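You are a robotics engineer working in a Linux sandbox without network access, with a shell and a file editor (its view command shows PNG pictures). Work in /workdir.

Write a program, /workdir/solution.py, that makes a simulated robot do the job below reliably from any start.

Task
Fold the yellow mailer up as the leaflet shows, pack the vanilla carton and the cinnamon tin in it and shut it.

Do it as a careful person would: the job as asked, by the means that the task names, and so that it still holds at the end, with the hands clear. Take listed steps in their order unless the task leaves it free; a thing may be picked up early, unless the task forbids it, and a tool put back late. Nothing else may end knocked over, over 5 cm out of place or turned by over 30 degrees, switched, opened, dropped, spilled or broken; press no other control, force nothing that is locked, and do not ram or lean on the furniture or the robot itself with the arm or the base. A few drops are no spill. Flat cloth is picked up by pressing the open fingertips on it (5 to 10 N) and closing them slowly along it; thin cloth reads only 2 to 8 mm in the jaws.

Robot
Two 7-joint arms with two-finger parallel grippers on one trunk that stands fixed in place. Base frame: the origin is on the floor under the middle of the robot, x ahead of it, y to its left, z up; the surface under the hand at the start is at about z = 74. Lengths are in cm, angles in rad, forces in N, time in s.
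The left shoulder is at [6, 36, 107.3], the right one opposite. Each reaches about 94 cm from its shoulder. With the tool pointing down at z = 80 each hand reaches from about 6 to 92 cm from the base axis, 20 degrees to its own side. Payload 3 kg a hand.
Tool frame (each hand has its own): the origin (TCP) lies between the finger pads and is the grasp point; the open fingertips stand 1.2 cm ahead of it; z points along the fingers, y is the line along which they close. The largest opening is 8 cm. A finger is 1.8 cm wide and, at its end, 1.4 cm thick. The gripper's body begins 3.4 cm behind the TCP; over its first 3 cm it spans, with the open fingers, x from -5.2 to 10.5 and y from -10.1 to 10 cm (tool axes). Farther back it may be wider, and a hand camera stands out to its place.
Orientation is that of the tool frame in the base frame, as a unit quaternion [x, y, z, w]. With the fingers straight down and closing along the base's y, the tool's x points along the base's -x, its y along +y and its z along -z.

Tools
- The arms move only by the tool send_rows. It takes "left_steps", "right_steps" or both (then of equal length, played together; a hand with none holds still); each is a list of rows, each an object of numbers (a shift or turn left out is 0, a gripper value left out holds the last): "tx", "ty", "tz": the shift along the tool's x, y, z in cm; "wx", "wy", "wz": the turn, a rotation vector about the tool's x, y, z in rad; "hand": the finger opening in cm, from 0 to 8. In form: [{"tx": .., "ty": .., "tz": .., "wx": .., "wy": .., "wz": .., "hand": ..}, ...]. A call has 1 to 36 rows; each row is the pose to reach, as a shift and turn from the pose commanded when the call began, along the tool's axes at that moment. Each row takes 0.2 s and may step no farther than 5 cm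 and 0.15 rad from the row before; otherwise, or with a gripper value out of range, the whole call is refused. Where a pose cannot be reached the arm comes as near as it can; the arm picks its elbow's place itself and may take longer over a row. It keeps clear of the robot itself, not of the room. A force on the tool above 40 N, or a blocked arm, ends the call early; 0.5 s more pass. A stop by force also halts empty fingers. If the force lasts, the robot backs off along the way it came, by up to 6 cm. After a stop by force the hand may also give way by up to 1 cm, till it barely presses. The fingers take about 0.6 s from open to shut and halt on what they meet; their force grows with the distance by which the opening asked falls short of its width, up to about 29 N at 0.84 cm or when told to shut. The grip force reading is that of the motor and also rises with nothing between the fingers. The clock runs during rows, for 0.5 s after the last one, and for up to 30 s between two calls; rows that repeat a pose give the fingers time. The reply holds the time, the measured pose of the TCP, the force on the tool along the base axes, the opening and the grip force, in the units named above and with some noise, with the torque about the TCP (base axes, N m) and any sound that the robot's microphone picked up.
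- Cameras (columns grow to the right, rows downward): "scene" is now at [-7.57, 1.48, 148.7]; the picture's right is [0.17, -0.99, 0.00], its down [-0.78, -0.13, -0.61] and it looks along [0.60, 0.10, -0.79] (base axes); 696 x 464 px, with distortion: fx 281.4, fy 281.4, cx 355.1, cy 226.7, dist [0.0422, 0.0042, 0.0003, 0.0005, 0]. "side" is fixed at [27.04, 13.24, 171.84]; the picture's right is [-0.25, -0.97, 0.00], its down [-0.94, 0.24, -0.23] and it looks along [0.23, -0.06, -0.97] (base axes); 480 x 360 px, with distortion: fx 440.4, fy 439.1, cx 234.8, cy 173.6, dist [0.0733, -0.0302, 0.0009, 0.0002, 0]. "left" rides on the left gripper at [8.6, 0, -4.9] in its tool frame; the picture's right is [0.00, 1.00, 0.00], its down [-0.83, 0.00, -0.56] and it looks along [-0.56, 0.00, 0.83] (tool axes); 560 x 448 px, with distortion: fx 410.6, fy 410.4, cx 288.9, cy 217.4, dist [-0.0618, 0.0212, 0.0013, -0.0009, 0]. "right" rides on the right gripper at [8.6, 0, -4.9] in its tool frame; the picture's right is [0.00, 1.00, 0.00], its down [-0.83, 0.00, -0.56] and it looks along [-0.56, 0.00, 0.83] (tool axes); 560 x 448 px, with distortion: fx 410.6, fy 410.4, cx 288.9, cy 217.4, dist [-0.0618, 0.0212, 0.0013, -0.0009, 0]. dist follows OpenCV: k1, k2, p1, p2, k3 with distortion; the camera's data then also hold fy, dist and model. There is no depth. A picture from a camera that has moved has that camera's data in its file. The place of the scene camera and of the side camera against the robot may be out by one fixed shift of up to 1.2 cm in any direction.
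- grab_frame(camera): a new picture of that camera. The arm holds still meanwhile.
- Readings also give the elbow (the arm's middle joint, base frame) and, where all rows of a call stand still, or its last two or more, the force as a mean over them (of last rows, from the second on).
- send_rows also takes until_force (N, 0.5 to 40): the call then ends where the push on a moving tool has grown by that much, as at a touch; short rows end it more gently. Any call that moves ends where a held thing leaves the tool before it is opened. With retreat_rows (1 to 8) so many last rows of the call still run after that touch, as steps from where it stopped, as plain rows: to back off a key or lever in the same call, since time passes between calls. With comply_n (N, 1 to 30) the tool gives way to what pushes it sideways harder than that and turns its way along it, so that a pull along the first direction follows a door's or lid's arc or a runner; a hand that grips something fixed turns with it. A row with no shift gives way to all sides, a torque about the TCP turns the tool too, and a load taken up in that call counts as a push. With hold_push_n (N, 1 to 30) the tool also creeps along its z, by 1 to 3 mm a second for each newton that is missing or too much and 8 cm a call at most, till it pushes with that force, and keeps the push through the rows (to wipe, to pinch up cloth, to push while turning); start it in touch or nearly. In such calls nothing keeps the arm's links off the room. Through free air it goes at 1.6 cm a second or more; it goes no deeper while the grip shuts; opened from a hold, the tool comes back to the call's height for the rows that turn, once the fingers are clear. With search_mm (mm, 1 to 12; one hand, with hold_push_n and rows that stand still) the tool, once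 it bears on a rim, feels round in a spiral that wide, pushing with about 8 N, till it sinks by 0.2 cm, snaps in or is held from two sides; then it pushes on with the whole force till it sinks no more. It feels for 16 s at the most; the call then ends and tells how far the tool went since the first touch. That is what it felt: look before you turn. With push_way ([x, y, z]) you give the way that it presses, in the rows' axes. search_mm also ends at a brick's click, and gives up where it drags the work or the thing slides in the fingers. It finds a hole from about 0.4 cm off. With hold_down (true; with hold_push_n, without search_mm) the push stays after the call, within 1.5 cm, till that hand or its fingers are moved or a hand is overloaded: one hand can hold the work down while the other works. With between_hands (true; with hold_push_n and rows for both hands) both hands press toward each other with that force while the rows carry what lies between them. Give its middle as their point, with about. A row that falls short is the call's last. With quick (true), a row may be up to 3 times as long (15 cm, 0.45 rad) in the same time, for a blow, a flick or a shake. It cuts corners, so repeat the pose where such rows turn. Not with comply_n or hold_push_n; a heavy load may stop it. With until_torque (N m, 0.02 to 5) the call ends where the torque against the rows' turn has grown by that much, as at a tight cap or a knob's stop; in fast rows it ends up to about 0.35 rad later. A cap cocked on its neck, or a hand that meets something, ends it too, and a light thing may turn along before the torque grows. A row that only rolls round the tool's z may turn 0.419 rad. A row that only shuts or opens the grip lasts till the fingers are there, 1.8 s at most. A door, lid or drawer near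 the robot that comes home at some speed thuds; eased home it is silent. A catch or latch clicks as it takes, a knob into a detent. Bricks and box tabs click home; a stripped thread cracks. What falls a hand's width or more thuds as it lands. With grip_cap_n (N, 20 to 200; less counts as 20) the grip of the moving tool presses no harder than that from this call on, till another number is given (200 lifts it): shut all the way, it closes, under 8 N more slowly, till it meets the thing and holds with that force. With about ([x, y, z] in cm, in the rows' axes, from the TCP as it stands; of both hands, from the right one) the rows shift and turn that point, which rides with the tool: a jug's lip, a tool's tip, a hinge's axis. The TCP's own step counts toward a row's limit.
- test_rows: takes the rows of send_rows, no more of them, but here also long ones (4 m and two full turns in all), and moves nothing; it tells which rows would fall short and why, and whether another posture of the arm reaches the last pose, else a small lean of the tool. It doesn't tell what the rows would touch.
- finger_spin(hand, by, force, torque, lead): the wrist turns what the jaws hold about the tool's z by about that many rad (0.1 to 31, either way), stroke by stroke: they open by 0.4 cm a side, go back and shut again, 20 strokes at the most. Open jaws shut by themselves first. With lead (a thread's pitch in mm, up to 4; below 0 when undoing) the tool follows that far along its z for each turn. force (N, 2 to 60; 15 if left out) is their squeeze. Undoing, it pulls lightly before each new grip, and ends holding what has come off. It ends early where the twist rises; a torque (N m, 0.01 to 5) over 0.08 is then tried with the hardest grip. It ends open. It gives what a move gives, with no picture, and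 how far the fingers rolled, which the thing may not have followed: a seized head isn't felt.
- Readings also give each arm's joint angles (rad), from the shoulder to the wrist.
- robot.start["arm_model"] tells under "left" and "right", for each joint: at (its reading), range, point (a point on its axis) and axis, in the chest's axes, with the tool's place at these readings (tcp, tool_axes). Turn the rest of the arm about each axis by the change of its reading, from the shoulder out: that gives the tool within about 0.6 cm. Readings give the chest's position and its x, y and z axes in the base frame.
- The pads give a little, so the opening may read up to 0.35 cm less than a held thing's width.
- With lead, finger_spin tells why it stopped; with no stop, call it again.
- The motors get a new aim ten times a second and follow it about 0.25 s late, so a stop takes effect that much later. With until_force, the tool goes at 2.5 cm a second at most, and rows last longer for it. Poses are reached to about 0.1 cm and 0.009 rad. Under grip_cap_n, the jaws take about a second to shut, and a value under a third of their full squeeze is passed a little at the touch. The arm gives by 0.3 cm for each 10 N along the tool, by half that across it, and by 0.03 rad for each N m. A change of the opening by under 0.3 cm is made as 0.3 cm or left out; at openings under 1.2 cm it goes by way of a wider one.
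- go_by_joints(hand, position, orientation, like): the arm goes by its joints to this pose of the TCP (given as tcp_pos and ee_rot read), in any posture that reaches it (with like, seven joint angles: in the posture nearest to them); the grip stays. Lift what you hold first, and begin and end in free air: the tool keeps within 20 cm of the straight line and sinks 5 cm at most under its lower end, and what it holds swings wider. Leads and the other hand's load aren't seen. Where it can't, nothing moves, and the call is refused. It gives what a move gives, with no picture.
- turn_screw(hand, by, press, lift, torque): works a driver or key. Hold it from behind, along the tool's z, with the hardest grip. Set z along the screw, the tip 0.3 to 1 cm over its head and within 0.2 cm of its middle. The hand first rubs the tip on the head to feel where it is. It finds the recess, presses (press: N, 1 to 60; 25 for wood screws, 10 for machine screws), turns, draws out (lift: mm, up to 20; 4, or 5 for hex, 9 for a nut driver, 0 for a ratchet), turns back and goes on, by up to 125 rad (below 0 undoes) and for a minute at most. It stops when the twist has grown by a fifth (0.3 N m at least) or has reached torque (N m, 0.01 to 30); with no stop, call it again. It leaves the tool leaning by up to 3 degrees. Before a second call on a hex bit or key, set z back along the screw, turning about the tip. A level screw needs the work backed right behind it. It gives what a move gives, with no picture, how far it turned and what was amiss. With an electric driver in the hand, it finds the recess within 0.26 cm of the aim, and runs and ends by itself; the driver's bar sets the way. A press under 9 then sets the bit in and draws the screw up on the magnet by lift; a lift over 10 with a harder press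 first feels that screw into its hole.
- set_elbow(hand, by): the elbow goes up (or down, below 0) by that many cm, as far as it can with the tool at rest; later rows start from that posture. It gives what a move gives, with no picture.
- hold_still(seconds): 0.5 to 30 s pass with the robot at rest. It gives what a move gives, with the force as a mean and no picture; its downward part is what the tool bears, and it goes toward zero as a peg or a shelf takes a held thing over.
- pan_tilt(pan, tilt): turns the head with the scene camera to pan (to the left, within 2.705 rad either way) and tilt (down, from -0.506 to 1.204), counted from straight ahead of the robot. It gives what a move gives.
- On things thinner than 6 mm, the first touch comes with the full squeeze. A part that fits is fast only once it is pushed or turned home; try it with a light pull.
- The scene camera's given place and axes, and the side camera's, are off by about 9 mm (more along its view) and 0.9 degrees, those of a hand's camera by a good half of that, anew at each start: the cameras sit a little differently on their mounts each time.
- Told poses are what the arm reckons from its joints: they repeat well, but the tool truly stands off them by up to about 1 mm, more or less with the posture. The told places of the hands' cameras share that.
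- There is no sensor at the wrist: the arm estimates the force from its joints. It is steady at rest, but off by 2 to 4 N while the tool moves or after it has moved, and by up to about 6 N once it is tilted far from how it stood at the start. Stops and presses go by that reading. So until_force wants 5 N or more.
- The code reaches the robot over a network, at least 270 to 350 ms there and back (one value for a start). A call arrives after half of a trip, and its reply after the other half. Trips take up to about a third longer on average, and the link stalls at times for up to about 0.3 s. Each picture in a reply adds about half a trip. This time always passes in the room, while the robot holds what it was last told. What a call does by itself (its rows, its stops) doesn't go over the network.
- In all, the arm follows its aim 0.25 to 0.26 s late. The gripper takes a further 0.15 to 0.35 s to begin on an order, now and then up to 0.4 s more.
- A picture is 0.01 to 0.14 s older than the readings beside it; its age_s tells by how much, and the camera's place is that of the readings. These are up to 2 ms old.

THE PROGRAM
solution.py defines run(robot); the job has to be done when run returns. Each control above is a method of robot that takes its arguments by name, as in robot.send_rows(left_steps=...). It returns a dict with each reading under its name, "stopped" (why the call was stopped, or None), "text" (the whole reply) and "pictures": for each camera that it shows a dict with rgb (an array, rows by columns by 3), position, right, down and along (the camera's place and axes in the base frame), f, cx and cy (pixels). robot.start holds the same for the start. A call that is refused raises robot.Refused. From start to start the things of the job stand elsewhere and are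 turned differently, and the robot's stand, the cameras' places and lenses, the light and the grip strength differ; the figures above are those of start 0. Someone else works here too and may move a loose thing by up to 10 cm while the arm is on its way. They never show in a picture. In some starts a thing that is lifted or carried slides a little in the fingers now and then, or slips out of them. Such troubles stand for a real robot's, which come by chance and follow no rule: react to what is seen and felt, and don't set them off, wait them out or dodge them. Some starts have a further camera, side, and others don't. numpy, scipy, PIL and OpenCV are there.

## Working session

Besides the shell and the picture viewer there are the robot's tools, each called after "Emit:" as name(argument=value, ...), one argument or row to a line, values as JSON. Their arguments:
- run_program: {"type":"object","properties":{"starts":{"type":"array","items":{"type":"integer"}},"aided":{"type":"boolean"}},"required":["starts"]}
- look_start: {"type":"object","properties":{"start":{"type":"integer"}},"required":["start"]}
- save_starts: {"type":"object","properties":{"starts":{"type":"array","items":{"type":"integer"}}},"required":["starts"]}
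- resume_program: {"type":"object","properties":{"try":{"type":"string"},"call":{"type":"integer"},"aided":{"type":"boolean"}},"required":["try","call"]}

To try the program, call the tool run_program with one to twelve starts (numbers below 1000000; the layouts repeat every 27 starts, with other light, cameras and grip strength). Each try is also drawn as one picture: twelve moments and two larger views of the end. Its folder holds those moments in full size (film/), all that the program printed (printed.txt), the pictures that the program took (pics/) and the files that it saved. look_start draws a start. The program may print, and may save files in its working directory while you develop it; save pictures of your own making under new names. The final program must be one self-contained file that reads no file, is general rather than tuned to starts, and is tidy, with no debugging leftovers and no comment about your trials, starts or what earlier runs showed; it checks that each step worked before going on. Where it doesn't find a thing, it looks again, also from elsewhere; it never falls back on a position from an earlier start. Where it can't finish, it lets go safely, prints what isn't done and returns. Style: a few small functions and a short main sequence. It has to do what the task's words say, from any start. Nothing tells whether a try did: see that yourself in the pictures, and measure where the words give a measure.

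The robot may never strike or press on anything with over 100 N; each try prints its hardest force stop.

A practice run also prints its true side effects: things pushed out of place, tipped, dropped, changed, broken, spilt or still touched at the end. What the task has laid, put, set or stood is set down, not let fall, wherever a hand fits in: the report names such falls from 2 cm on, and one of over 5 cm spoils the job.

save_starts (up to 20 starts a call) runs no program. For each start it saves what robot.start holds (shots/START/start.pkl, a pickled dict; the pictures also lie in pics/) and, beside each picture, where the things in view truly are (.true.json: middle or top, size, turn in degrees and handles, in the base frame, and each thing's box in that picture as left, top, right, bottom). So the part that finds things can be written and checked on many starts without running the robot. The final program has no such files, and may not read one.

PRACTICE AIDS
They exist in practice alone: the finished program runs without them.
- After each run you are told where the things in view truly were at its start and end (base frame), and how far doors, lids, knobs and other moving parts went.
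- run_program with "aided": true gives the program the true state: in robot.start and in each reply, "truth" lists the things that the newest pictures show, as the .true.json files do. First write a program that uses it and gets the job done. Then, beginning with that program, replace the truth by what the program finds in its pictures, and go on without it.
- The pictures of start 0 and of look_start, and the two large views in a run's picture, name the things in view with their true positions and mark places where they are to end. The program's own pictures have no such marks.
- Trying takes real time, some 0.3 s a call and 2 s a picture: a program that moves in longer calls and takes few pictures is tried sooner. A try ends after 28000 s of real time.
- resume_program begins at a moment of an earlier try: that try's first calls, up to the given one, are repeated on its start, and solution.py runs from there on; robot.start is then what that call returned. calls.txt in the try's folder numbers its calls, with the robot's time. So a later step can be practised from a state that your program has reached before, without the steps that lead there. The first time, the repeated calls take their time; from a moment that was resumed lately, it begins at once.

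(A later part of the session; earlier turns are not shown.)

```bash
cd /workdir; cat dev/fold.py
```

```text
HALF_DEPTH, HALF_WIDTH, HEIGHT, MID = 5.4, 8.83, 5.9, 0.14
EAR_X, WING_X, LID_LENGTH = 8.49, 7.69, 10.46
FINGER, GRIP_HEIGHT = 1.4, 0.75
HOLD_X, HOLD_R, HOLD_LEAN = 6.0, 3.3, 20.0


def wall_pose(box, side, angle=90.0, floor=0.0, r=HOLD_R, grip=None, x=HOLD_X, lean=0):
    """Pinch of the front wall, standing at `angle` to the table while the floor is raised about its back crease."""
    out = np.array([0, -cos(angle), sin(angle)])
    crease = np.array([x, HALF_DEPTH - 2 * HALF_DEPTH * cos(floor), MID + 2 * HALF_DEPTH * sin(floor)])
    return box.pose(side, crease + r * out, -cos(lean) * out - (sin(lean), 0, 0), (1, 0, 0), grip)


def pin_pose(box, y, z):
    return box.pose(RIGHT, (10.2, y, z), camera=(0, 1, 0), grip=8)


def pin(arms, box, y, depth):
    """The right hand's open fingertips hold the blank down, the harder the deeper they are sent."""
    arms.move({RIGHT: [pin_pose(box, y, 9), pin_pose(box, y, 0.7)]})
    arms.move({RIGHT: [pin_pose(box, y, CARD - depth)]}, step=0.12)


def take_front_wall(arms, eyes, box):
    """The lower finger lifts the front wall, which overhangs the table, until the jaws can shut on it."""
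    pitch = 60
    along, across = np.array([0, cos(pitch), -sin(pitch)]), np.array([0, sin(pitch), cos(pitch)])

    def lifting(angle, depth, gap, opening):
        rim = np.array([HOLD_X, -HALF_DEPTH - HEIGHT * cos(angle), MID + HEIGHT * sin(angle)])
        return box.pose(LEFT, rim + depth * along + (opening / 2 - gap) * across, along, (1, 0, 0), opening)
    p, r, _ = ready = lifting(0, -2.5, 0.7, 8)
    way_in = [wall_pose(box.shifted((8, 0, 16)), LEFT), (p + box.axes @ (8, 0, 0), r, 8), ready]
    arms.swing(LEFT, way_in[0], EDGE_POSTURE)
    arms.move({LEFT: way_in[1:]})
    arms.move({RIGHT: [rest_pose(RIGHT, (1, 0, 0)), pin_pose(box, -2, 16)]})
    pin(arms, box, -2, 0.75); DBG('pinned', box)
    if still_there(eyes, box):
        arms.move({LEFT: [lifting(0, 0, 0.7, 8), lifting(0, 2.8, 0.5, 8)]}, step=1.5); DBG('under')
        arms.move({LEFT: [lifting(a, 2.3, np.interp(a, (0, 40), (-0.1, 0.1)), 8 - a / 10) for a in sweep(0, pitch, 4)]}); DBG('near', box)
        arms.move({LEFT: [lifting(pitch, HEIGHT - HOLD_R, 0.1, 2), wall_pose(box, LEFT, pitch, grip=0)]})
        arms.grip(LEFT, 0); DBG('shut', box)
    if arms.pinches(LEFT):
        arms.move({RIGHT: [pin_pose(box, -2, 9)]})
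        pin(arms, box, 24, 0.4)
        arms.move({LEFT: [wall_pose(box, LEFT, a) for a in sweep(pitch, 90)]}); DBG('up', box)
        return True
    arms.grip(LEFT, 8)
    arms.move({LEFT: [lifting(pitch, -3, 4, 8)]}, step=1.5)
    arms.move({RIGHT: [pin_pose(box, -2, 16), rest_pose(RIGHT, (1, 0, 0))]})
    arms.move({LEFT: way_in[:1]})
    arms.rest(LEFT, RIGHT)
    return False


def roll_back_wall(arms, box, place, most=152):
    def way(floors):
        return [wall_pose(box, LEFT, np.interp(f, (0, 60, 110, 150), (90, 100, 112, 128)), f) for f in floors]
    arms.move({LEFT: way(sweep(0, 100))}); DBG('100')
    arms.move({LEFT: way(sweep(100, most))}); DBG('most')
    arms.move({LEFT: way(sweep(most, 90))}); DBG('90')
    arms.move({RIGHT: [pin_pose(box, 24, 6), box.pose(RIGHT, (33, 22, 20), camera=(1, 1, 0)), rest_pose(RIGHT, (1, -1, 0))]})
    arms.rest(RIGHT)
    arms.move({LEFT: [wall_pose(box.shifted((0, 0, 2)), LEFT, 100, 90), wall_pose(place.shifted((0, 0, 3)), LEFT, 45, 55)]}); DBG('air')
    arms.move({LEFT: [wall_pose(place, LEFT, np.interp(f, (0, 45), (80, 45)), f) for f in sweep(50, 0)] +
                     [wall_pose(place, LEFT, a) for a in sweep(80, 90)]}); DBG('down', place)
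    require(arms.pinches(LEFT), "the mailer slipped while its back wall was folded")


def fold_ear(arms, box, side, back):
    """Sweeps an ear round its crease with a finger from the side, until it lies almost flat on its wall."""
    pitch, way = 19, -1 if back else 1
    opening = 0 if back else 6

    def finger(u, v, z=4.0):
        middle = v + 1.4 if back else v - opening / 2
        return box.pose(side, (EAR_X + u, way * (middle - HALF_DEPTH), z), (-cos(pitch), 0, -sin(pitch)), (0, 0, 1), opening)
    behind, end = (-5.6, -0.6) if back else (-3.0, 1.1)
    arms.move({side: [finger(9, behind, 9), finger(7, behind), finger(3.2, behind)]}); DBG('ear0')
    arms.move({side: [finger(3.0, -2), finger(1.5, 1.3 if back else 2)]}, step=1); DBG('ear1')
    arms.move({side: [finger(-3.0, 1.3 if back else 2), finger(-3.2, end)]}, step=1); DBG('ear2')
    arms.move({side: [finger(-3.0, 1.5), finger(2, 1.5), finger(7, 1.5)]}, step=1); DBG('ear3')


def side_pose(box, side, y=-8.0, z=14.0, grip=6):
    return box.pose(side, (24, y, z), (-cos(25), 0, -sin(25)), (0, 0, 1), grip)


def hand_over(arms, box, side, hold):
    """The hand of this side takes the front wall, and the other lets go."""
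    over = dict(hold, r=9)
    arms.move({side: [wall_pose(box.shifted((10 * side, -3, 8)), side, grip=3, **over),
                      wall_pose(box, side, **over), wall_pose(box, side, **hold)]}, step=2)
    arms.grip(side, 0); DBG('both')
    require(arms.pinches(side), "the front wall could not be handed over")
    arms.grip(-side, 3)
    p, r = arms.aim[-side]
    arms.move({-side: [(p + (0, 0, 6), r, None), (p + box.axes @ (-10 * side, -3, 14), r, None)]})
    arms.rest(-side); DBG('handed', box)


def tip_outer_wall(arms, box, side, hold, most=55):
    """Rolls the box onto this side's outer wall and back, which leaves that wall raised."""
    crease = np.array([side * HALF_WIDTH, 0, MID])
    way = lambda angles: [wall_pose(box.turned(crease, (0, side, 0), a), -side, **hold) for a in angles]
    arms.move({-side: way(sweep(0, most))}); DBG('tipped')
    arms.move({-side: way(sweep(most, 0))}); DBG('back', box)
    require(arms.pinches(-side), "the mailer slipped while it was tipped")


def raise_outer_wall(arms, box, side):
    """Closed fingers go under the tipped side wall and push it up, which leaves it standing at a slant."""
    def finger(r, angle, pitch=35):
        tip = (HALF_WIDTH + r * cos(angle), -1, 0.5 + r * sin(angle))
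        return box.pose(side, tip, (-cos(pitch), 0, -sin(pitch)), (0, 0, 1), 0)
    way = [finger(np.interp(a, (5, 40, 65, 85), (11, 9.5, 8, 5)), a, np.interp(a, (65, 85), (35, 20))) for a in sweep(0, 85)]
    arms.move({side: [side_pose(box, side, -1, grip=0), finger(16, 12), finger(14.5, 4)]}, step=2)
    arms.move({side: way}); DBG('raised')
    arms.move({side: [finger(9, 35, 20), finger(16, 25), side_pose(box, side, -1, 16, 0)]}); DBG('slant')


def roll_inner_wall(arms, box, side):
    """One finger keeps the outer wall upright while the other rolls the inner wall over and down.

    The palm then presses on the wall's top, and the jaws nudge its two tabs along the floor until they click home."""
    clicks = arms.clicks

    def clamp(x, z, tilt, opening, y=-0.6):
        middle = (x - opening / 2 * cos(tilt), y, z + opening / 2 * sin(tilt))
        return box.pose(side, middle, (-sin(tilt), 0, -cos(tilt)), (0, -1, 0), opening)
    arms.move({side: [clamp(28, 14, 50, 0), clamp(24, 6, 50, 0), clamp(19, 5.5, 50, 0)]}); DBG('behind')
    arms.move({side: [clamp(14.5, 5.0, 52, 6), clamp(9.2, 5.0, 52, 6)]}, step=1); DBG('45')
    arms.move({side: [clamp(9.1, 4.8, t, np.interp(t, (20, 52), (4.5, 6))) for t in sweep(52, 20)]}); DBG('90')
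    arms.move({side: [clamp(9.1, 2.6, 0, 4.3)]}, step=1); DBG('135')
    arms.move({side: [clamp(9.35, 2.9, -10, 4.3)] + [clamp(9.35, 2.7, -10, w) for w in sweep(4.3, 1.8, 0.3)] +
                     [clamp(9.2, 2.6, -5, 1.5), clamp(9.2, 2.4, 0, 1.5)]}); DBG('170')
    for squeeze in (0.8, 0.6, 0.8, 0.4, 0.8, 0, 0.8):
        arms.move({side: [clamp(9.2, 1.4, 0, 1.5)] + [clamp(9.2, 1.0, 0, 1.5)] * 2}, step=0.15); DBG('pressed')
        if arms.clicks >= clicks + 2:
            break
        arms.grip(side, squeeze); DBG('squeezed')
        arms.grip(side, 1.5); DBG('loose')
    arms.grip(side, 3)
    arms.move({side: [clamp(10.25, 1.8, -4, 3), clamp(10.25, 1.0, -4, 3)]}, step=0.3); DBG('seated')
    arms.move({side: [clamp(10.25, 2.5, -4, 3), clamp(10, 9, 0, 3), clamp(20, 16, 0, 3)]})
    arms.rest(side); DBG('out', box)
    require(arms.clicks >= clicks + 2, f"the tabs of the {NAME[side]} wall did not click into their slots")


def fold_ears(arms, box, side, front=True, back=True, angle=90):
    arms.move({side: [side_pose(box, side)]})
    if front:
        fold_ear(arms, box.shifted((0, -4 * cos(angle), 0)), side, False)
    if back:
        fold_ear(arms, box, side, True)
    arms.move({side: [side_pose(box, side, 0)]})
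    arms.rest(side)


def trap_back_wall(arms, box, side, hold, angle=93.3, slack=0.2):
    """This side's hand pushes the back wall upright, and the holder's body comes down on the far back ear."""
    finger = lambda x, y, z=4.7: box.pose(side, (x, y + 5.4, z), (-cos(19), 0, -sin(19)), (0, 0, 1), 8)
    arms.move({side: [side_pose(box, side, 8, grip=8), finger(18, 10, 9), finger(12, 10), finger(7.3, 10)]}); DBG('behind')
    arms.move({side: [finger(7.3, HALF_DEPTH + MID + slack)]}, step=0.7); DBG('pushed')
    arms.move({-side: [wall_pose(box.shifted((0, 0, np.interp(a, (90, angle), (0, -0.4)))), -side, **dict(hold, angle=a))
                       for a in sweep(hold["angle"], angle, 1)]}); DBG('trapped')
    arms.move({side: [finger(7.3, 8), finger(14, 8), finger(20, 8, 10), side_pose(box, side, 0, 16)]}); DBG('left')


def crease_wing(arms, box, side):
    """A finger sweeps the lid's wing round, and the jaws press it flat on the lid."""
    def finger(u, v, opening=7.0):
        return box.pose(side, (WING_X + u, HALF_DEPTH - v + opening / 2, 11.5), (-cos(10), 0, -sin(10)), (0, 0, 1), opening)
    arms.move({side: [side_pose(box, side, 8, 16), finger(8, -3.2), finger(3.6, -3.2)]}); DBG('wing0')
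    arms.move({side: [finger(3.4, -2), finger(1.5, 2), finger(-3.0, 2.2), finger(-3.2, 2.0, 2.3)]}, step=1); DBG('wing2')
    arms.move({side: [finger(-3.2, w - 0.2, w) for w in sweep(2.3, 0.6, 0.3)] + [finger(-3.2, 0.1, 0)] * 4}); DBG('wing3')
    folded = 0.5 < arms.read(side, "gripper_width") < 1.1
    arms.move({side: [finger(-3.2, 2.2, 3.2)] * 3 + [finger(2, 2.2, 3.2), finger(8, 2.2, 3.2)]}, step=1); DBG('wing4')
    arms.rest(side)
    require(folded, f"the lid's {NAME[side]} wing was not folded")


def take_hold(arms, box, side, hold):
    near, over = box.shifted((0, -2.8, 0)), dict(hold, r=7)
    arms.move({side: [wall_pose(box.shifted(way), side, grip=8, **over) for way in ((18 * side, 0, 10), (8 * side, -5.6, 6), (0, -5.6, 1))] +
                     [wall_pose(near, side, **over), wall_pose(near, side, **hold)]}, step=2)
    arms.move({side: [wall_pose(box, side, **hold)]}, step=1); DBG('around', box)
    arms.grip(side, 1.3)
    arms.grip(side, 0); DBG('taken', box)
    require(arms.pinches(side), "the front wall could not be gripped")


def let_go(arms, box, side):
    arms.grip(side, 2); DBG('open')
    arms.grip(side, 8); DBG('wide', box)
    p, r = arms.aim[side]
    arms.move({side: [(p + box.axes @ (0, -2.8, 0), r, 8), (p + box.axes @ (0, -2.8, 0) - 4 * r[:, 2], r, 8)]}, step=0.7); DBG('up', box)
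    p, r = arms.aim[side]
    arms.move({side: [(p + box.axes @ way, r, None) for way in ((0, -2.8, 1), (8 * side, -2.8, 6), (18 * side, 3, 10))]})
    arms.rest(side)


def lid_point(lid, tuck=0.0, along=0.0, out=MID):
    """A point beyond the tuck's crease, with the lid leaning forward and the tuck folded by these angles."""
    way = lambda angle: np.array([0, -sin(angle), cos(angle)])
    return np.array([0, HALF_DEPTH, MID + HEIGHT]) + LID_LENGTH * way(lid) + along * way(lid + tuck) + out * way(lid + tuck - 90)


def astride(box, side, front, tilt, opening, x=0.0):
    """Jaws across the lid, given by the inner edge of the front fingertip."""
    middle = np.array(front) + (x, opening / 2 * cos(tilt), opening / 2 * sin(tilt))
    return box.pose(side, middle, (0, sin(tilt), -cos(tilt)), (1, 0, 0), opening)


def on_tuck(box, side, lid, tuck, r, tilt, opening, x=0.0):
    """The front fingertip lies against the outside of the tuck flap, r from its crease."""
    middle = lid_point(lid, tuck, r, MID + FINGER / 2 * abs(cos(lid + tuck - tilt)))
    return astride(box, side, middle + FINGER / 2 * np.array([0, cos(tilt), sin(tilt)]), tilt, opening, x)


def crease_tuck(arms, box, side):
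    """A finger sweeps the tuck flap forward while the lid leans on the other hand."""
    finger = lambda lid, tuck, r: on_tuck(box, side, lid, tuck, r, -25, 6, 3)
    over = astride(box, side, (0, 8, 28), -10, 4, 16)
    arms.move({side: [over, finger(-8, 0, 9), finger(-8, 0, 2.8)]}); DBG('tuck0')
    arms.move({side: [finger(a, 0, 2.8) for a in sweep(-8, 10, 3)] + [finger(10 + t / 25, t, 2.8 + t / 70) for t in sweep(0, 70, 7)]}); DBG('tuck2')
    arms.move({side: [finger(t / 7, t, 3.8) for t in sweep(70, 20, 12)] + [finger(0, 0, 9), over]}); DBG('tuck3')
    arms.rest(side)


def press_pose(box, side, lift):
    """Both fingertips on top of a side wall, clear of the lid's way."""
    return box.pose(side, (8.1, -1, 7.12 + lift), (-cos(10), 0, -sin(10)), (0, 0, 1), 6)


def press(arms, box, side):
    arms.move({side: [side_pose(box, side, 0), press_pose(box.shifted((3 * side, 0, 0)), side, 1.5), press_pose(box, side, 0.4)]})
    arms.move({side: [press_pose(box, side, -0.7)]}, step=0.1); DBG('press')


def insert_tuck(arms, box, side, folded=114.0):
    """One finger holds the tuck folded while the other brings the lid down, until the tuck is behind the front wall."""
    def finger(tuck, r=3.7):
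        return on_tuck(box, side, np.interp(tuck, (40, folded), (0, 15)), tuck, r, -20, 4.2)

    def clamp(lid):
        front, back = lid_point(lid, folded, 3.5), lid_point(lid, 0, -np.interp(lid, (15, 55), (3.7, 5.0)))
        _, y, z = back - front
        return astride(box, side, front, np.degrees(np.arctan2(z, y)), np.hypot(y, z))
    arms.move({side: [astride(box, side, (0, 6, 28), -10, 4.5, 16), finger(10, 9), finger(20)]}); DBG('shut0')
    arms.move({side: [finger(t) for t in sweep(20, folded, 6)]}); DBG('shut1')
    arms.move({side: [clamp(a) for a in sweep(15, 40, 3)]}); DBG('shut2')
    arms.move({side: [clamp(a) for a in sweep(40, 56, 3)]}); DBG('shut3')
    arms.move({side: [clamp(a) for a in sweep(56, 67, 2)]}); DBG('shut4')
    arms.move({side: [lid_push(box, side, 67, w) for w in sweep(5.2, 7.5, 0.3)]}); DBG('shut5')


def lid_push(box, side, lid, opening=7.5):
    back = lid_point(lid, 0, -5.0)
    return astride(box, side, back - opening * np.array([0, cos(16), sin(16)]), 16, opening)


def shut_lid(arms, box, side):
    press(arms, box, -side)
    insert_tuck(arms, box, side)
    arms.move({-side: [press_pose(box, -side, 1), side_pose(box, -side, 0)]}, step=1.5); DBG('off')
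    arms.move({side: [lid_push(box, side, a) for a in sweep(67, 91, 2)]}); DBG('shut6')
    arms.shift(side, (0, 0, 8)); DBG('shut7')
```

```bash
cd /workdir; cat dev/main.py; cat dev/dbg.py; cat dev/x1.py
```

```text
def find_box(eyes, near):
    for _ in range(3):
        view = eyes.look()
        box, share = match_box(view, near)
        print('   box', box.into(near.origin)[:2].round(2), round(box.yaw - near.yaw, 1), 'share %.2f cover %.2f %.2f' % (share, floor_cover(view, box, -1), floor_cover(view, box, 1))); DBG('found', box)  # DEV
        if share > 0.55:
            return box
    raise GiveUp("the folded mailer was lost from sight")


def lies_in(eyes, box, item):
    return floor_cover(eyes.look(), box, item.side) > 0.15


def draw_away(arms, box, item, place):
    """The closed fingertips draw an item out sideways, till the hand has room to grip it beside the box."""
    x, y, _ = box.into(place.origin)
    poses = [item_pose(box.shifted((across, y + 0.5, ITEM_HEIGHT - GRIP_HEIGHT)), lift, 0, 10 * item.side)
             for across, lift in ((26 * item.side, 12), (x, 6), (x, 0.5), (x, -0.2), (25.5 * item.side, -0.2))]
    arms.move({item.side: poses[:3]})
    arms.move({item.side: poses[3:4]}, step=0.1)
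    arms.move({item.side: poses[4:]}, step=1)
    release(arms, item)


def put_in(arms, box, item, frame):
    """Carries the held item low to the box and over its side wall, and sets it down inside, or else where it was."""
    side, tilt = item.side, -6 * item.side
    spot, beside = box.shifted((3.1 * side, 0.2, CARD)), box.shifted((24 * side, 0.2, 0))
    way = [item_pose(frame, 2), item_pose(Frame(frame.origin, box.axes), 2), item_pose(beside, 2),
           item_pose(beside, 7), item_pose(spot, 6.7)]
    arms.move({side: way})
    if holds(arms, item):
        arms.move({side: [item_pose(spot, 3, tilt=tilt), item_pose(spot, 0.45, tilt=tilt)]}, step=0.5, until_force=10); DBG('lowered')
    if holds(arms, item) and arms.pose(side)[0][2] < item_pose(spot, 1.3)[0][2]:
        arms.grip(side, arms.read(side, "gripper_width") + 1, grip_cap_n=200)
        arms.move({side: [item_pose(spot, 3, tilt=tilt), item_pose(spot, 8), item_pose(beside, 14)]})
        arms.rest(side); DBG('packed')
        return
    arms.move({side: way[::-1] if holds(arms, item) else [item_pose(spot, 8), item_pose(beside, 8)]})
    if holds(arms, item):
        arms.move({side: [item_pose(frame, 0.05)]}, step=0.4, until_force=8)
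    release(arms, item)


def pack(arms, eyes, table, box, item):
    """Looks, grips and puts the item in until it is seen on the box's floor; returns where the box stands."""
    for _ in range(7):
        box = find_box(eyes, box)
        if lies_in(eyes, box, item):
            return box
        place = find_item(arms, eyes, table, item, box)
        frame, lean, plain = choose_grip(table, item, place)
        x, y, _ = box.into(place.origin)
        if np.hypot(max(abs(x) - 12.7, 0), max(abs(y) - 6, 0)) < 11:
            draw_away(arms, box, item, place)
        elif not plain:
            stow(arms, eyes, table, item, [box], box)
        elif pick(arms, item, frame):
            put_in(arms, box, item, frame)
        else:
            release(arms, item)
    raise GiveUp(f"the {item.name} could not be packed")


def carry(arms, side, hold, place):
    arms.move({side: [wall_pose(place, side, **hold)]}, step=1.5)


def work_place(table, room=0):
    """A place for the box at which the table is clear for this far to its right."""
    y = max(-2, table.right + room)
    return Frame.flat(min(max(table.front + 11, 50), depth(table, 20) - 24.5), y, TABLE_Z, min(y - 88, -85))


def fold_tray(arms, eyes, table):
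    middle, box, last = (work_place(table, room) for room in (0, 43, 39))
    for _ in range(3):
        blank = bring_to_edge(arms, eyes, table)
        if take_front_wall(arms, eyes, blank):
            break
    require(arms.pinches(LEFT), "the front wall could not be lifted")
    roll_back_wall(arms, blank, box, 143)
    fold_ears(arms, box, RIGHT); DBG('ears', box)
    carry(arms, LEFT, {}, middle)
    tip_outer_wall(arms, middle, RIGHT, {})
    hold = dict(lean=20)
    hand_over(arms, middle, RIGHT, hold)
    arms.move({RIGHT: [wall_pose(middle, RIGHT, a, **hold) for a in sweep(90, 60)]})
    fold_ears(arms, middle, LEFT, front=False)
    arms.move({RIGHT: [wall_pose(middle, RIGHT, a, **hold) for a in sweep(60, 85)]}); DBG('ear', middle)
    hold = dict(angle=85, x=7.4, r=1.4, lean=8)
    hand_over(arms, middle, LEFT, hold)
    carry(arms, LEFT, hold, box)
    trap_back_wall(arms, box, RIGHT, hold)
    raise_outer_wall(arms, box, RIGHT)
    roll_inner_wall(arms, box, RIGHT)
    arms.move({LEFT: [wall_pose(box, LEFT, **dict(hold, angle=90))]}, step=0.2)
    carry(arms, LEFT, dict(hold, angle=90), middle)
    hold = dict(lean=20, x=5.5)
    hand_over(arms, middle, RIGHT, hold)
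    fold_ears(arms, middle, LEFT, back=False)
    tip_outer_wall(arms, middle, LEFT, hold)
    raise_outer_wall(arms, middle, LEFT)
    roll_inner_wall(arms, middle, LEFT)
    carry(arms, RIGHT, hold, last)
    let_go(arms, last, RIGHT); DBG('tray', last); SHOT('tray', 'scene')
    return last


def shut(arms, eyes, box, place):
    """Creases the lid's wings and tuck flap while the other hand holds the box in its place, and shuts the lid."""
    SHOT('packed', 'scene')  # DEV
    for side, hold in ((RIGHT, dict(x=5.5, lean=20, r=3)), (LEFT, dict(x=4, lean=-12, r=3))):
        take_hold(arms, box, side, hold)
        carry(arms, side, hold, place)
        crease_wing(arms, place, -side)
        if side == RIGHT:
            crease_tuck(arms, place, LEFT)
        let_go(arms, place, side); SHOT('wing%d' % side, 'scene')
        box = find_box(eyes, place)
    shut_lid(arms, box, LEFT)
    arms.rest(LEFT, RIGHT); DBG('end'); SHOT('end', 'scene')
    require(looks_shut(eyes.look(), box), "the lid is not seen to be shut")


def stand_clear(arms):
    """Opens both hands and lifts them off the work."""
    for side in NAME:
        arms.grip(side, 8, grip_cap_n=200)
        p, r = arms.aim[side]
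        if p[2] < TABLE_Z + 21:
            arms.move({side: [(p - 6 * r[:, 2], r, None), (p - 6 * r[:, 2] + (0, 0, 12), r, None)]}, 1.0, until_force=15)


def run(robot):
    arms, eyes = Arms(robot), Eyes(robot)
    global ARMS, CAMS; ARMS = arms; CAMS = list(robot.start['pictures'])  # DEV
    left_to_do = ["fold the mailer", "pack the vanilla carton", "pack the cinnamon tin", "shut the mailer"]
    try:
        arms.rest(LEFT, RIGHT)
        table = survey(arms, eyes); SAVE('table', table); SAVE('errors', eyes.errors); SAVE('level', arms.level)
        box = place = fold_tray(arms, eyes, table)
        left_to_do.pop(0)
        for item in (CARTON, TIN):
            box = pack(arms, eyes, table, box, item)
            left_to_do.pop(0)
        shut(arms, eyes, box, place)
        print("Done: the mailer is folded, packed and shut.")
    except (GiveUp, robot.Refused) as reason:
        print(f"Not done: {', '.join(left_to_do)} ({reason}).")
        stand_clear(arms)
import pickle
ARMS=None; POS={}; LAST={}; LOG=open('log.txt','w'); NCALL=[0]
SKIP=set('tuck0 tuck3 shut2 shut3 shut5 shut7 135 under 100 90 air ear0 ear1 ear3 behind slant wing0 wing2 shut0 open 45 caged tipped both left ear2 wing4 wide around off wings ear'.split())
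def print(*a):
    t=' '.join(map(str,a)); LOG.write(t+'\n'); LOG.flush()
    if t.startswith(('Not done','Done')): __import__('builtins').print(t)
def SAVE(name,x): pickle.dump(x.__dict__ if hasattr(x,'__dict__') else x,open(name+'.pkl','wb'))
def DBG(tag,want=None):
    q=ARMS.reply
    if tag in SKIP or 'truth' not in ARMS.robot.start: return
    r=ARMS.robot.grab_frame(camera='side' if 'side' in CAMS else 'scene'); T=r['truth']; T=T if isinstance(T,list) else T['things']
    m=[t for t in T if t['name']=='yellow mailer']; a={''.join(w[0] for w in t['name'].split()[2:]):t['now'] for t in T if 'now' in t and 'mailer' in t['name']}
    a={k:v for k,v in sorted(a.items()) if abs(v-LAST.get(k,0))>(0.6 if k in ('bw','fw','rwt','lwt') and v>65 else 3)}; LAST.update(a); ch=' '.join(f'{k}={v if k in ("bw","fw") else round(v)}' for k,v in a.items())
    f=lambda h:'%s %s'%(','.join('%d'%round(v) for v in q[h+'_contact_force']),q[h+'_gripper_width'])
    if m and want is not None: p='err %.2f %.2f yaw %.1f'%(*want.into(m[0]['centre'])[:2],wrap(m[0]['yaw']-want.yaw))
    else: p='%.1f %.1f %.1f y%.0f t%.0f'%(*m[0]['centre'],m[0]['yaw'],m[0]['tilt']) if m else ''
    it=''
    for t in T:
        if t['name'] not in ('yellow mailer',) and 'centre' in t and 'now' not in t:
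            c=np.array(t['centre'])
            if t['name'] in POS and np.linalg.norm(c-POS[t['name']])>0.8: it+=' [%s %.1f %.1f %.1f y%.0f t%.0f]'%(t['name'][:7],*c,t['yaw'],t.get('tilt',0))
            if t['name'] not in POS or np.linalg.norm(c-POS[t['name']])>0.8: POS[t['name']]=c
    print('%.0f'%q['t'],tag,p,ch,'L',f('left'),'R',f('right'),it)
def SHOT(name,cam):
    if 'truth' not in ARMS.robot.start: return
    r=ARMS.robot.grab_frame(camera=cam); p=r['pictures'][cam]; p['truth']=r.get('truth'); pickle.dump(p,open(name+'.pkl','wb'))
def ANG(tag,*keys):
    a={}
    for cam in CAMS_ORDER():
        T=ARMS.robot.grab_frame(camera=cam)['truth']; T=T if isinstance(T,list) else T['things']
        a.update({''.join(w[0] for w in t['name'].split()[2:]):t['now'] for t in T if 'now' in t and 'mailer' in t['name']})
        if all(k in a for k in keys): break
    f=lambda h:'%s %s'%(','.join('%d'%round(v) for v in ARMS.read(h,'contact_force')),ARMS.read(h,'gripper_width'))
    print(tag,*[f'{k}={a.get(k)}' for k in keys],'L',f(LEFT),'R',f(RIGHT))
def CAMS_ORDER(): return [c for c in ('side','scene') if c in CAMS or c=='scene']
def BEGIN(robot,side=True):
    global ARMS,CAMS; ARMS=Arms(robot); CAMS=['side']*side; robot.start.setdefault('truth',[]); return ARMS,Eyes(robot)
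def TABLE(run):
    t=Table.__new__(Table); t.__dict__.update(pickle.load(open(f'/workdir/runs/{run}/table.pkl','rb'))); return t
def run(robot):
    arms,eyes=BEGIN(robot)
    if robot.start['t']>480: R='058_start100'; table=TABLE(R); box=work_place(table,0); side=LEFT
    else: R='052_start55'; table=TABLE(R); box=work_place(table,43); side=RIGHT
    def clamp(x, z, tilt, opening, y=-0.6):
        middle = (x - opening / 2 * cos(tilt), y, z + opening / 2 * sin(tilt))
        return box.pose(side, middle, (-sin(tilt), 0, -cos(tilt)), (0, -1, 0), opening)
    if side==RIGHT:
        arms.level={LEFT:np.array([0,0,.08]),RIGHT:np.array([0,0,-.04])}; arms.aim[side]=clamp(19,5.5,50,0)[:2]; K=('row','rwt','riw')
    else:
        arms.level={s:np.array([0,0,.02]) for s in NAME}; arms.aim[side]=side_pose(box, side, -1, 16, 0)[:2]; K=('low','lwt','liw')
        arms.move({side: [clamp(28, 14, 50, 0), clamp(24, 6, 50, 0), clamp(19, 5.5, 50, 0)]})
    def A(t): ANG(t,*K); print('      grip',arms.read(side,'gripper_force'))
    arms.move({side: [clamp(14.5, 5.0, 52, 6), clamp(9.2, 5.0, 52, 6)]}, step=1)
    arms.move({side: [clamp(9.1, 4.8, t, np.interp(t, (20, 52), (4.5, 6))) for t in sweep(52, 20)]})
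    arms.move({side: [clamp(9.1, 2.6, 0, 4.3)]}, step=1)
    arms.move({side: [clamp(9.35, 2.9, -10, 4.3)] + [clamp(9.35, 2.7, -10, w) for w in sweep(4.3, 1.9, 0.3)] + [clamp(9.4, 2.4, 0, 1.9)]}); A('170')
    def jaws(z,w=None): return clamp(9.2,z,0,1.5)[:2]+(w,)
    for w in (0.95,0.9,0.8):
        arms.move({side: [jaws(3.3,w)]*2}, step=0.1); A('closed %s'%w)
        if arms.read(side,'gripper_width')<1.15:
            arms.move({side: [jaws(1.0)] * 2}, step=0.15); A('pressed')
            if arms.clicks>=2: break
            arms.grip(side,1.4); arms.move({side: [jaws(0.95)] * 2}, step=0.15); A('loose+pressed')
            if arms.clicks>=2: break
        arms.move({side: [jaws(2.4)]}, step=0.5); arms.grip(side,1.7)
    __import__('builtins').print(open('log.txt').read().replace('\n      ',' '))
```

```bash
cd /workdir; cat dev/prep.py
```

```text
HUB = np.array([0, 4.2, 0])
HAND_CORNERS = np.array([(x, y * s, z) for s in (-1, 1) for x, y, z in (
    (2.8, 10.2, -6), (-2.8, 10.2, -6), (10.9, 1.8, -7), (9.3, 1.8, -4.7), (-5.2, 1.8, -4.8), (0, 5.4, 1.2))])
CORNERS = {"front": (13.47, -5.55), "rear": (13.47, 5.55), "wing": (7.27, 21.72)}


def clearance(table, pose):
    """How far a hand stays from the things behind and to the right of the table's clear part."""
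    x, y, z = (HAND_CORNERS @ pose[1].T + pose[0]).T
    return min((y - table.right).min(), (table.back(y) + (z - TABLE_Z) / 4 - x).min())


def outward(side, pose):
    """How far the hand's camera is turned from facing the robot toward the hand's own side."""
    return np.degrees(np.arctan2(-side * pose[1][1, 0], -pose[1][0, 0]))


def look_pose(side, target, azimuth, distance):
    """The hand's camera looks at the target from the robot's side, or from `azimuth` farther outward."""
    way = np.array([sin(azimuth), -cos(azimuth), 0])
    tip = way * (0.56 * distance - 8.6) + (0, 0, 0.83 * distance - 6.1)
    return Frame.flat(*target[:2], TABLE_Z, -90).pose(side, tip, camera=way, grip=8)


def look_from(arms, eyes, side, *where):
    arms.move({side: [look_pose(side, *where)]}, step=4.5)
    return eyes.look(side)


def survey(arms, eyes):
    """Looks at the blank from several places to learn how the cameras sit, and measures the table."""
    for _ in range(3):
        views = [eyes.look()]
        rough = match_blank(views[0])[1]
        middle = np.minimum(rough.out(HUB), (60, 20, TABLE_Z))
        for side in NAME:
            for across, azimuth, distance in ((6, 0, 45), (-6, 0, 32), (-2, 120, 40)):
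                views.append(look_from(arms, eyes, side, middle + (0, across * side, 0), azimuth, distance))
            arms.move({side: [Frame.flat(*rough.origin, -90).pose(side, (0, 0, 12), grip=0)]}, step=4.5)
            arms.touch(side, TABLE_Z + CARD)
            arms.rest(side)
        quality = calibrate(views, list(eyes.errors.values()), rough)[1]
        print('calibration', round(quality, 2))  # DEV
        if quality > 0.5:
            return Table(views[0])
    raise GiveUp("the mailer was not found")


def find_blank(eyes):
    for _ in range(3):
        view = eyes.look()
        blank, share = refine(view, match_blank(view)[1], BLANK_RIM)
        print('   blank share', round(share, 2))  # DEV
        if share > 0.4:
            return blank
    raise GiveUp("the flat mailer was lost from sight")


def still_there(eyes, blank):
    """Whether what the hands leave visible of the blank still lies in this place."""
    frame, share = refine(eyes.look(), blank, BLANK_RIM)
    print('   still', frame.into(blank.origin)[:2].round(2), round(frame.yaw - blank.yaw, 1), round(share, 2))  # DEV
    return share > 0.15 and frame.near(blank, 0.6, 2)


def item_guesses(view, table, item):
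    """Likely places of the item on the clear part of the table, within reach of the hand that takes it."""
    across = (-14, table.left - 2) if item.side == LEFT else (table.right + 1, 14)
    low, high = np.array([(table.front + 1, table.front + 48), across]).T
    return [place for place in search_item(view, item, low, high) if place[0] < table.back(place[1])]


def find_item(arms, eyes, table, item, keep_off=None):
    """Takes a close look at likely patches, from the head's view and then from the hand's, till one is the item."""
    last = eyes.seen.get(item)
    for across in (None, 20, 0):
        view = eyes.look() if across is None else look_from(arms, eyes, item.side, (table.front + 20, -across * item.side), 0, 50)
        guesses = sorted(item_guesses(view, table, item), key=lambda p: last is None or np.linalg.norm(p - last) > 3)
        for guess in guesses[:4]:
            crowded = keep_off is not None and np.linalg.norm(guess - keep_off.origin) < 24
            for azimuth in (0, 60):
                close = look_from(arms, eyes, item.side, guess, azimuth, 40 if crowded else 25)
                if place := match_item(close, item, guess):
                    eyes.seen[item] = place.origin
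                    return place
        arms.rest(item.side)
    raise GiveUp(f"the {item.name} was not found")


def item_pose(place, lift=0.0, grip=None, tilt=0.0, lean=0.0):
    """Grip across an item that lies at `place` with its length along that frame's y."""
    tips = np.array([0, -0.5, GRIP_HEIGHT + lift])
    return place.turned(tips, (0, 1, 0), tilt).turned(tips, (1, 0, 0), lean).pose(RIGHT, tips, camera=(0, -1, 0), grip=grip)


def choose_grip(table, item, place):
    """The best grip that keeps the hand off the things around: its frame, its lean, and whether it suits packing."""
    grips = []
    for spin, twist, lean in product((0, 180, 90, 270)[:4 if item is TIN else 2], (0, -20, 20), (0, -28)):
        frame = place.turned(np.zeros(3), (0, 0, 1), spin + twist)
        pose = item_pose(frame, lean=lean)
        if -65 < outward(item.side, pose) < 150 and not (spin % 180 and twist):
            cost = abs(twist) + abs(lean) + spin % 180 + abs(outward(item.side, pose) - 35) / 50
            grips.append((cost - 100 * min(clearance(table, pose), 0), frame, lean, not (lean or spin % 180)))
    return min(grips, key=lambda grip: grip[0])[1:]


def holds(arms, item):
    return item.size[0] - 0.5 < arms.read(item.side, "gripper_width") < item.size[1] + 0.8


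def pick(arms, item, frame, lean=0.0):
    """Grips the item lightly; tells whether it is in the jaws."""
    arms.move({item.side: [item_pose(frame, 13, 8, lean=lean), item_pose(frame, 1.6, lean=lean)]})
    if arms.move({item.side: [item_pose(frame, lean=lean)]}, step=0.4, until_force=8):
        return False
    arms.grip(item.side, 0, grip_cap_n=20)
    print('   pick', item.name, frame.yaw.round(), lean, arms.read(item.side, 'gripper_width'))  # DEV
    return holds(arms, item)


def release(arms, item):
    arms.grip(item.side, 8, grip_cap_n=200)
    arms.shift(item.side, (0, 0, 12))
    arms.rest(item.side)


def gap(blanks, places):
    """The distance from each place to the nearest of the blank's positions."""
    outline = cv2.convexHull(np.float32(OUTLINE)) if len(blanks) > 1 else np.float32(OUTLINE)
    return np.min([[-cv2.pointPolygonTest(outline, tuple(point[:2]), True) for point in blank.into(places)]
                   for blank in blanks], 0)


def stowing_place(table, item):
    y = np.clip(lane(table) - 25 * item.side, table.right + 11.5, table.left - 5)
    return np.array([min(table.front + 33, table.back(y) - 5.5), y, TABLE_Z])


def choose_spot(eyes, table, item, path, yaws, lean):
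    """The free place nearest to the item's stowing place where the hand has room."""
    home = stowing_place(table, item)
    places = home + [(x, y, 0) for x in range(-28, 8, 2) for y in range(-22, 23, 2)]
    x, y, _ = places.T
    places = places[(x > table.front + 4) & (x < np.minimum(table.back(y) - 5, 80 + lean / 3)) & (y < table.left - 3)]
    costs = np.linalg.norm(places - home, axis=1) + 30 * (6.5 - gap(path, places)).clip(0)
    for other in eyes.seen.keys() - {item}:
        costs += 30 * (13 - np.linalg.norm(places - eyes.seen[other], axis=1)).clip(0)
    spots = [(cost + yaw_cost, Frame.flat(*place, yaw)) for cost, place in zip(costs, places) for yaw_cost, yaw in enumerate(yaws)]
    return min(spots, key=lambda spot: spot[0] - 50 * min(clearance(table, item_pose(spot[1], lean=lean)), 0))[1]


def stow(arms, eyes, table, item, path, keep_off=None):
    """Lays an item toward the back of the table, beside the lane and off the blank's path."""
    for _ in range(4):
        frame, lean, _ = choose_grip(table, item, find_item(arms, eyes, table, item, keep_off))
        spot = choose_spot(eyes, table, item, path, (-90, frame.yaw) if lean else (-90,), lean)
        done = pick(arms, item, frame, lean)
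        if done:
            inward = Frame(np.minimum(frame.origin, spot.origin) * (1, 0, 1) + np.maximum(frame.origin, spot.origin) * (0, 1, 0), frame.axes)
            way = [frame, inward, Frame(inward.origin, spot.axes), spot]
            arms.move({item.side: [item_pose(place, 2.5, lean=lean) for place in way]})
            arms.move({item.side: [item_pose(spot, 0.05, lean=lean)]}, step=0.4, until_force=8)
            done = holds(arms, item)
        release(arms, item)
        if done:
            eyes.seen[item] = spot.origin
            return
    raise GiveUp(f"the {item.name} could not be moved out of the way")


def where_is(arms, eyes, table, item):
    """The item's place as last seen, if the head's view still shows it there; else it is sought anew."""
    last = eyes.seen.get(item)
    if last is None or not any(np.linalg.norm(p - last) < 2.5 for p in item_guesses(eyes.look(), table, item)):
        find_item(arms, eyes, table, item)
        arms.rest(item.side)
    return eyes.seen[item]


def lane(table):
    return np.clip(0, table.left - 48, table.left - 27)


def depth(table, width):
    """How far back the table is clear within this distance of the lane."""
    return table.back(lane(table) + np.arange(-width, width)).min()


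def blank_path(table, blank, goal):
    """Frames that take the blank to where it has room to turn, turn it, and take it to its goal."""
    start, end = (np.r_[frame.out(HUB)[:2], wrap(frame.yaw + 90)] for frame in (blank, goal))
    middle = np.clip(depth(table, 15) - 26, table.front + 12, max(table.front + 12, 47)), lane(table)
    stops = [start, end] if abs(start[2]) < 25 else [start, np.r_[middle, start[2]], np.r_[middle, 0], end]
    path = [blank]
    for a, b in zip(stops, stops[1:]):
        for t in sweep(0, 1, 1 / max(1, np.linalg.norm((b - a) / (1.5, 1.5, 4)))):
            x, y, yaw = a + t * (b - a)
            path.append(Frame.flat(x, y, TABLE_Z, yaw - 90).shifted(-HUB))
    return path


def corner_pose(blank, flap, corner, camera, play=0.15, z=0.15):
    """Closed fingertips in a hollow corner of the blank's outline."""
    x, y = CORNERS[corner]
    half = (0.9, FINGER) if camera[0] else (FINGER, 0.9)
    return blank.pose(flap, (x + half[0] + play, y + np.sign(y) * (half[1] + play), z), camera=camera, grip=0)


def choose_corners(table, path):
    """The two opposite corners, one for each hand, with which the hands can follow the path farthest."""
    def follow(side, corner):
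        poses = takewhile(lambda pose: -30 < outward(side, pose) < 165 and clearance(table, pose) > 0,
                          (corner_pose(blank, *corner) for blank in path))
        poses = list(poses)
        return len(poses) - sum(abs(outward(side, pose) - 60) for pose in poses) / (200 * len(path)), corner, poses
    choices = []
    for far, flap, side, slant in product(("rear", "wing"), NAME, NAME, (1.1, 2.0)):
        best = {hand: max((follow(hand, (*corner, camera)) for camera in ((1, 0, 0), (-1, 0, 0), (0, 1, 0), (0, -1, 0))),
                          key=lambda way: way[0]) for hand, corner in ((side, (flap, far)), (-side, (-flap, "front")))}
        apart = [left[0] - right[0] for left, right in zip(best[LEFT][2], best[RIGHT][2])]
        count = len(list(takewhile(lambda d: abs(d[0]) < slant * d[1], apart)))
        choices.append((count > 3 or count == len(path), -slant, count, {hand: way[1] for hand, way in best.items()}))
    *_, count, corners = max(choices, key=lambda choice: choice[:3])
    return corners, path[:count]


def slide_blank(arms, eyes, table, path):
    """Cages the blank between two fingertips and guides it along as much of the path as they can."""
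    corners, path = choose_corners(table, path)
    require(len(path) > 1, "the flat mailer lies where the hands cannot turn it")
    print('   slide', corners, len(path))  # DEV

    def way(*stations):
        return {side: [corner_pose(blank, *corner, *how) for blank, *how in stations] for side, corner in corners.items()}
    for side, (above,) in way((path[0], 1.2, 13)).items():
        arms.move({side: [(rest_pose(side)[0], *above[1:]), above]}, step=4.5)
    arms.move(way((path[0], 1.2, 0.8)))
    if still_there(eyes, path[0]):
        arms.move(way((path[0], 1.2)), step=0.2)
        arms.move(way((path[0],)), step=0.5); DBG('caged')
        arms.move(way(*[(blank,) for blank in path])); DBG('slid', path[-1])
        arms.move(way((path[-1], 0.8), (path[-1], 1.2, 1.5)), step=0.5)
    arms.move({side: [(p + (0, 0, 11), r, None), (rest_pose(side)[0], r, None)] for side, (p, r) in arms.aim.items()}, step=4.5)
    arms.rest(LEFT, RIGHT)


def bring_to_edge(arms, eyes, table):
    """Clears the items away and lays the blank so that its front wall overhangs the table's edge."""
    goal = Frame.flat(max(table.front + HALF_DEPTH, 36), lane(table), TABLE_Z, -90)
    for _ in range(14):
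        places = {item: where_is(arms, eyes, table, item) for item in (TIN, CARTON)}
        blank = find_blank(eyes); DBG('blank', blank)
        there = blank.near(goal, 0.8, 2.5)
        path = [blank] if there else blank_path(table, blank, goal)
        in_way = [item for item, place in places.items() if gap(path, [place])[0] < np.hypot(*item.size) / 2 + 0.5
                  or there and np.linalg.norm(place - stowing_place(table, item)) > 3]
        if in_way:
            stow(arms, eyes, table, in_way[0], path)
        elif there:
            return blank
        else:
            slide_blank(arms, eyes, table, path)
    raise GiveUp("the flat mailer could not be brought to the table's edge")
```

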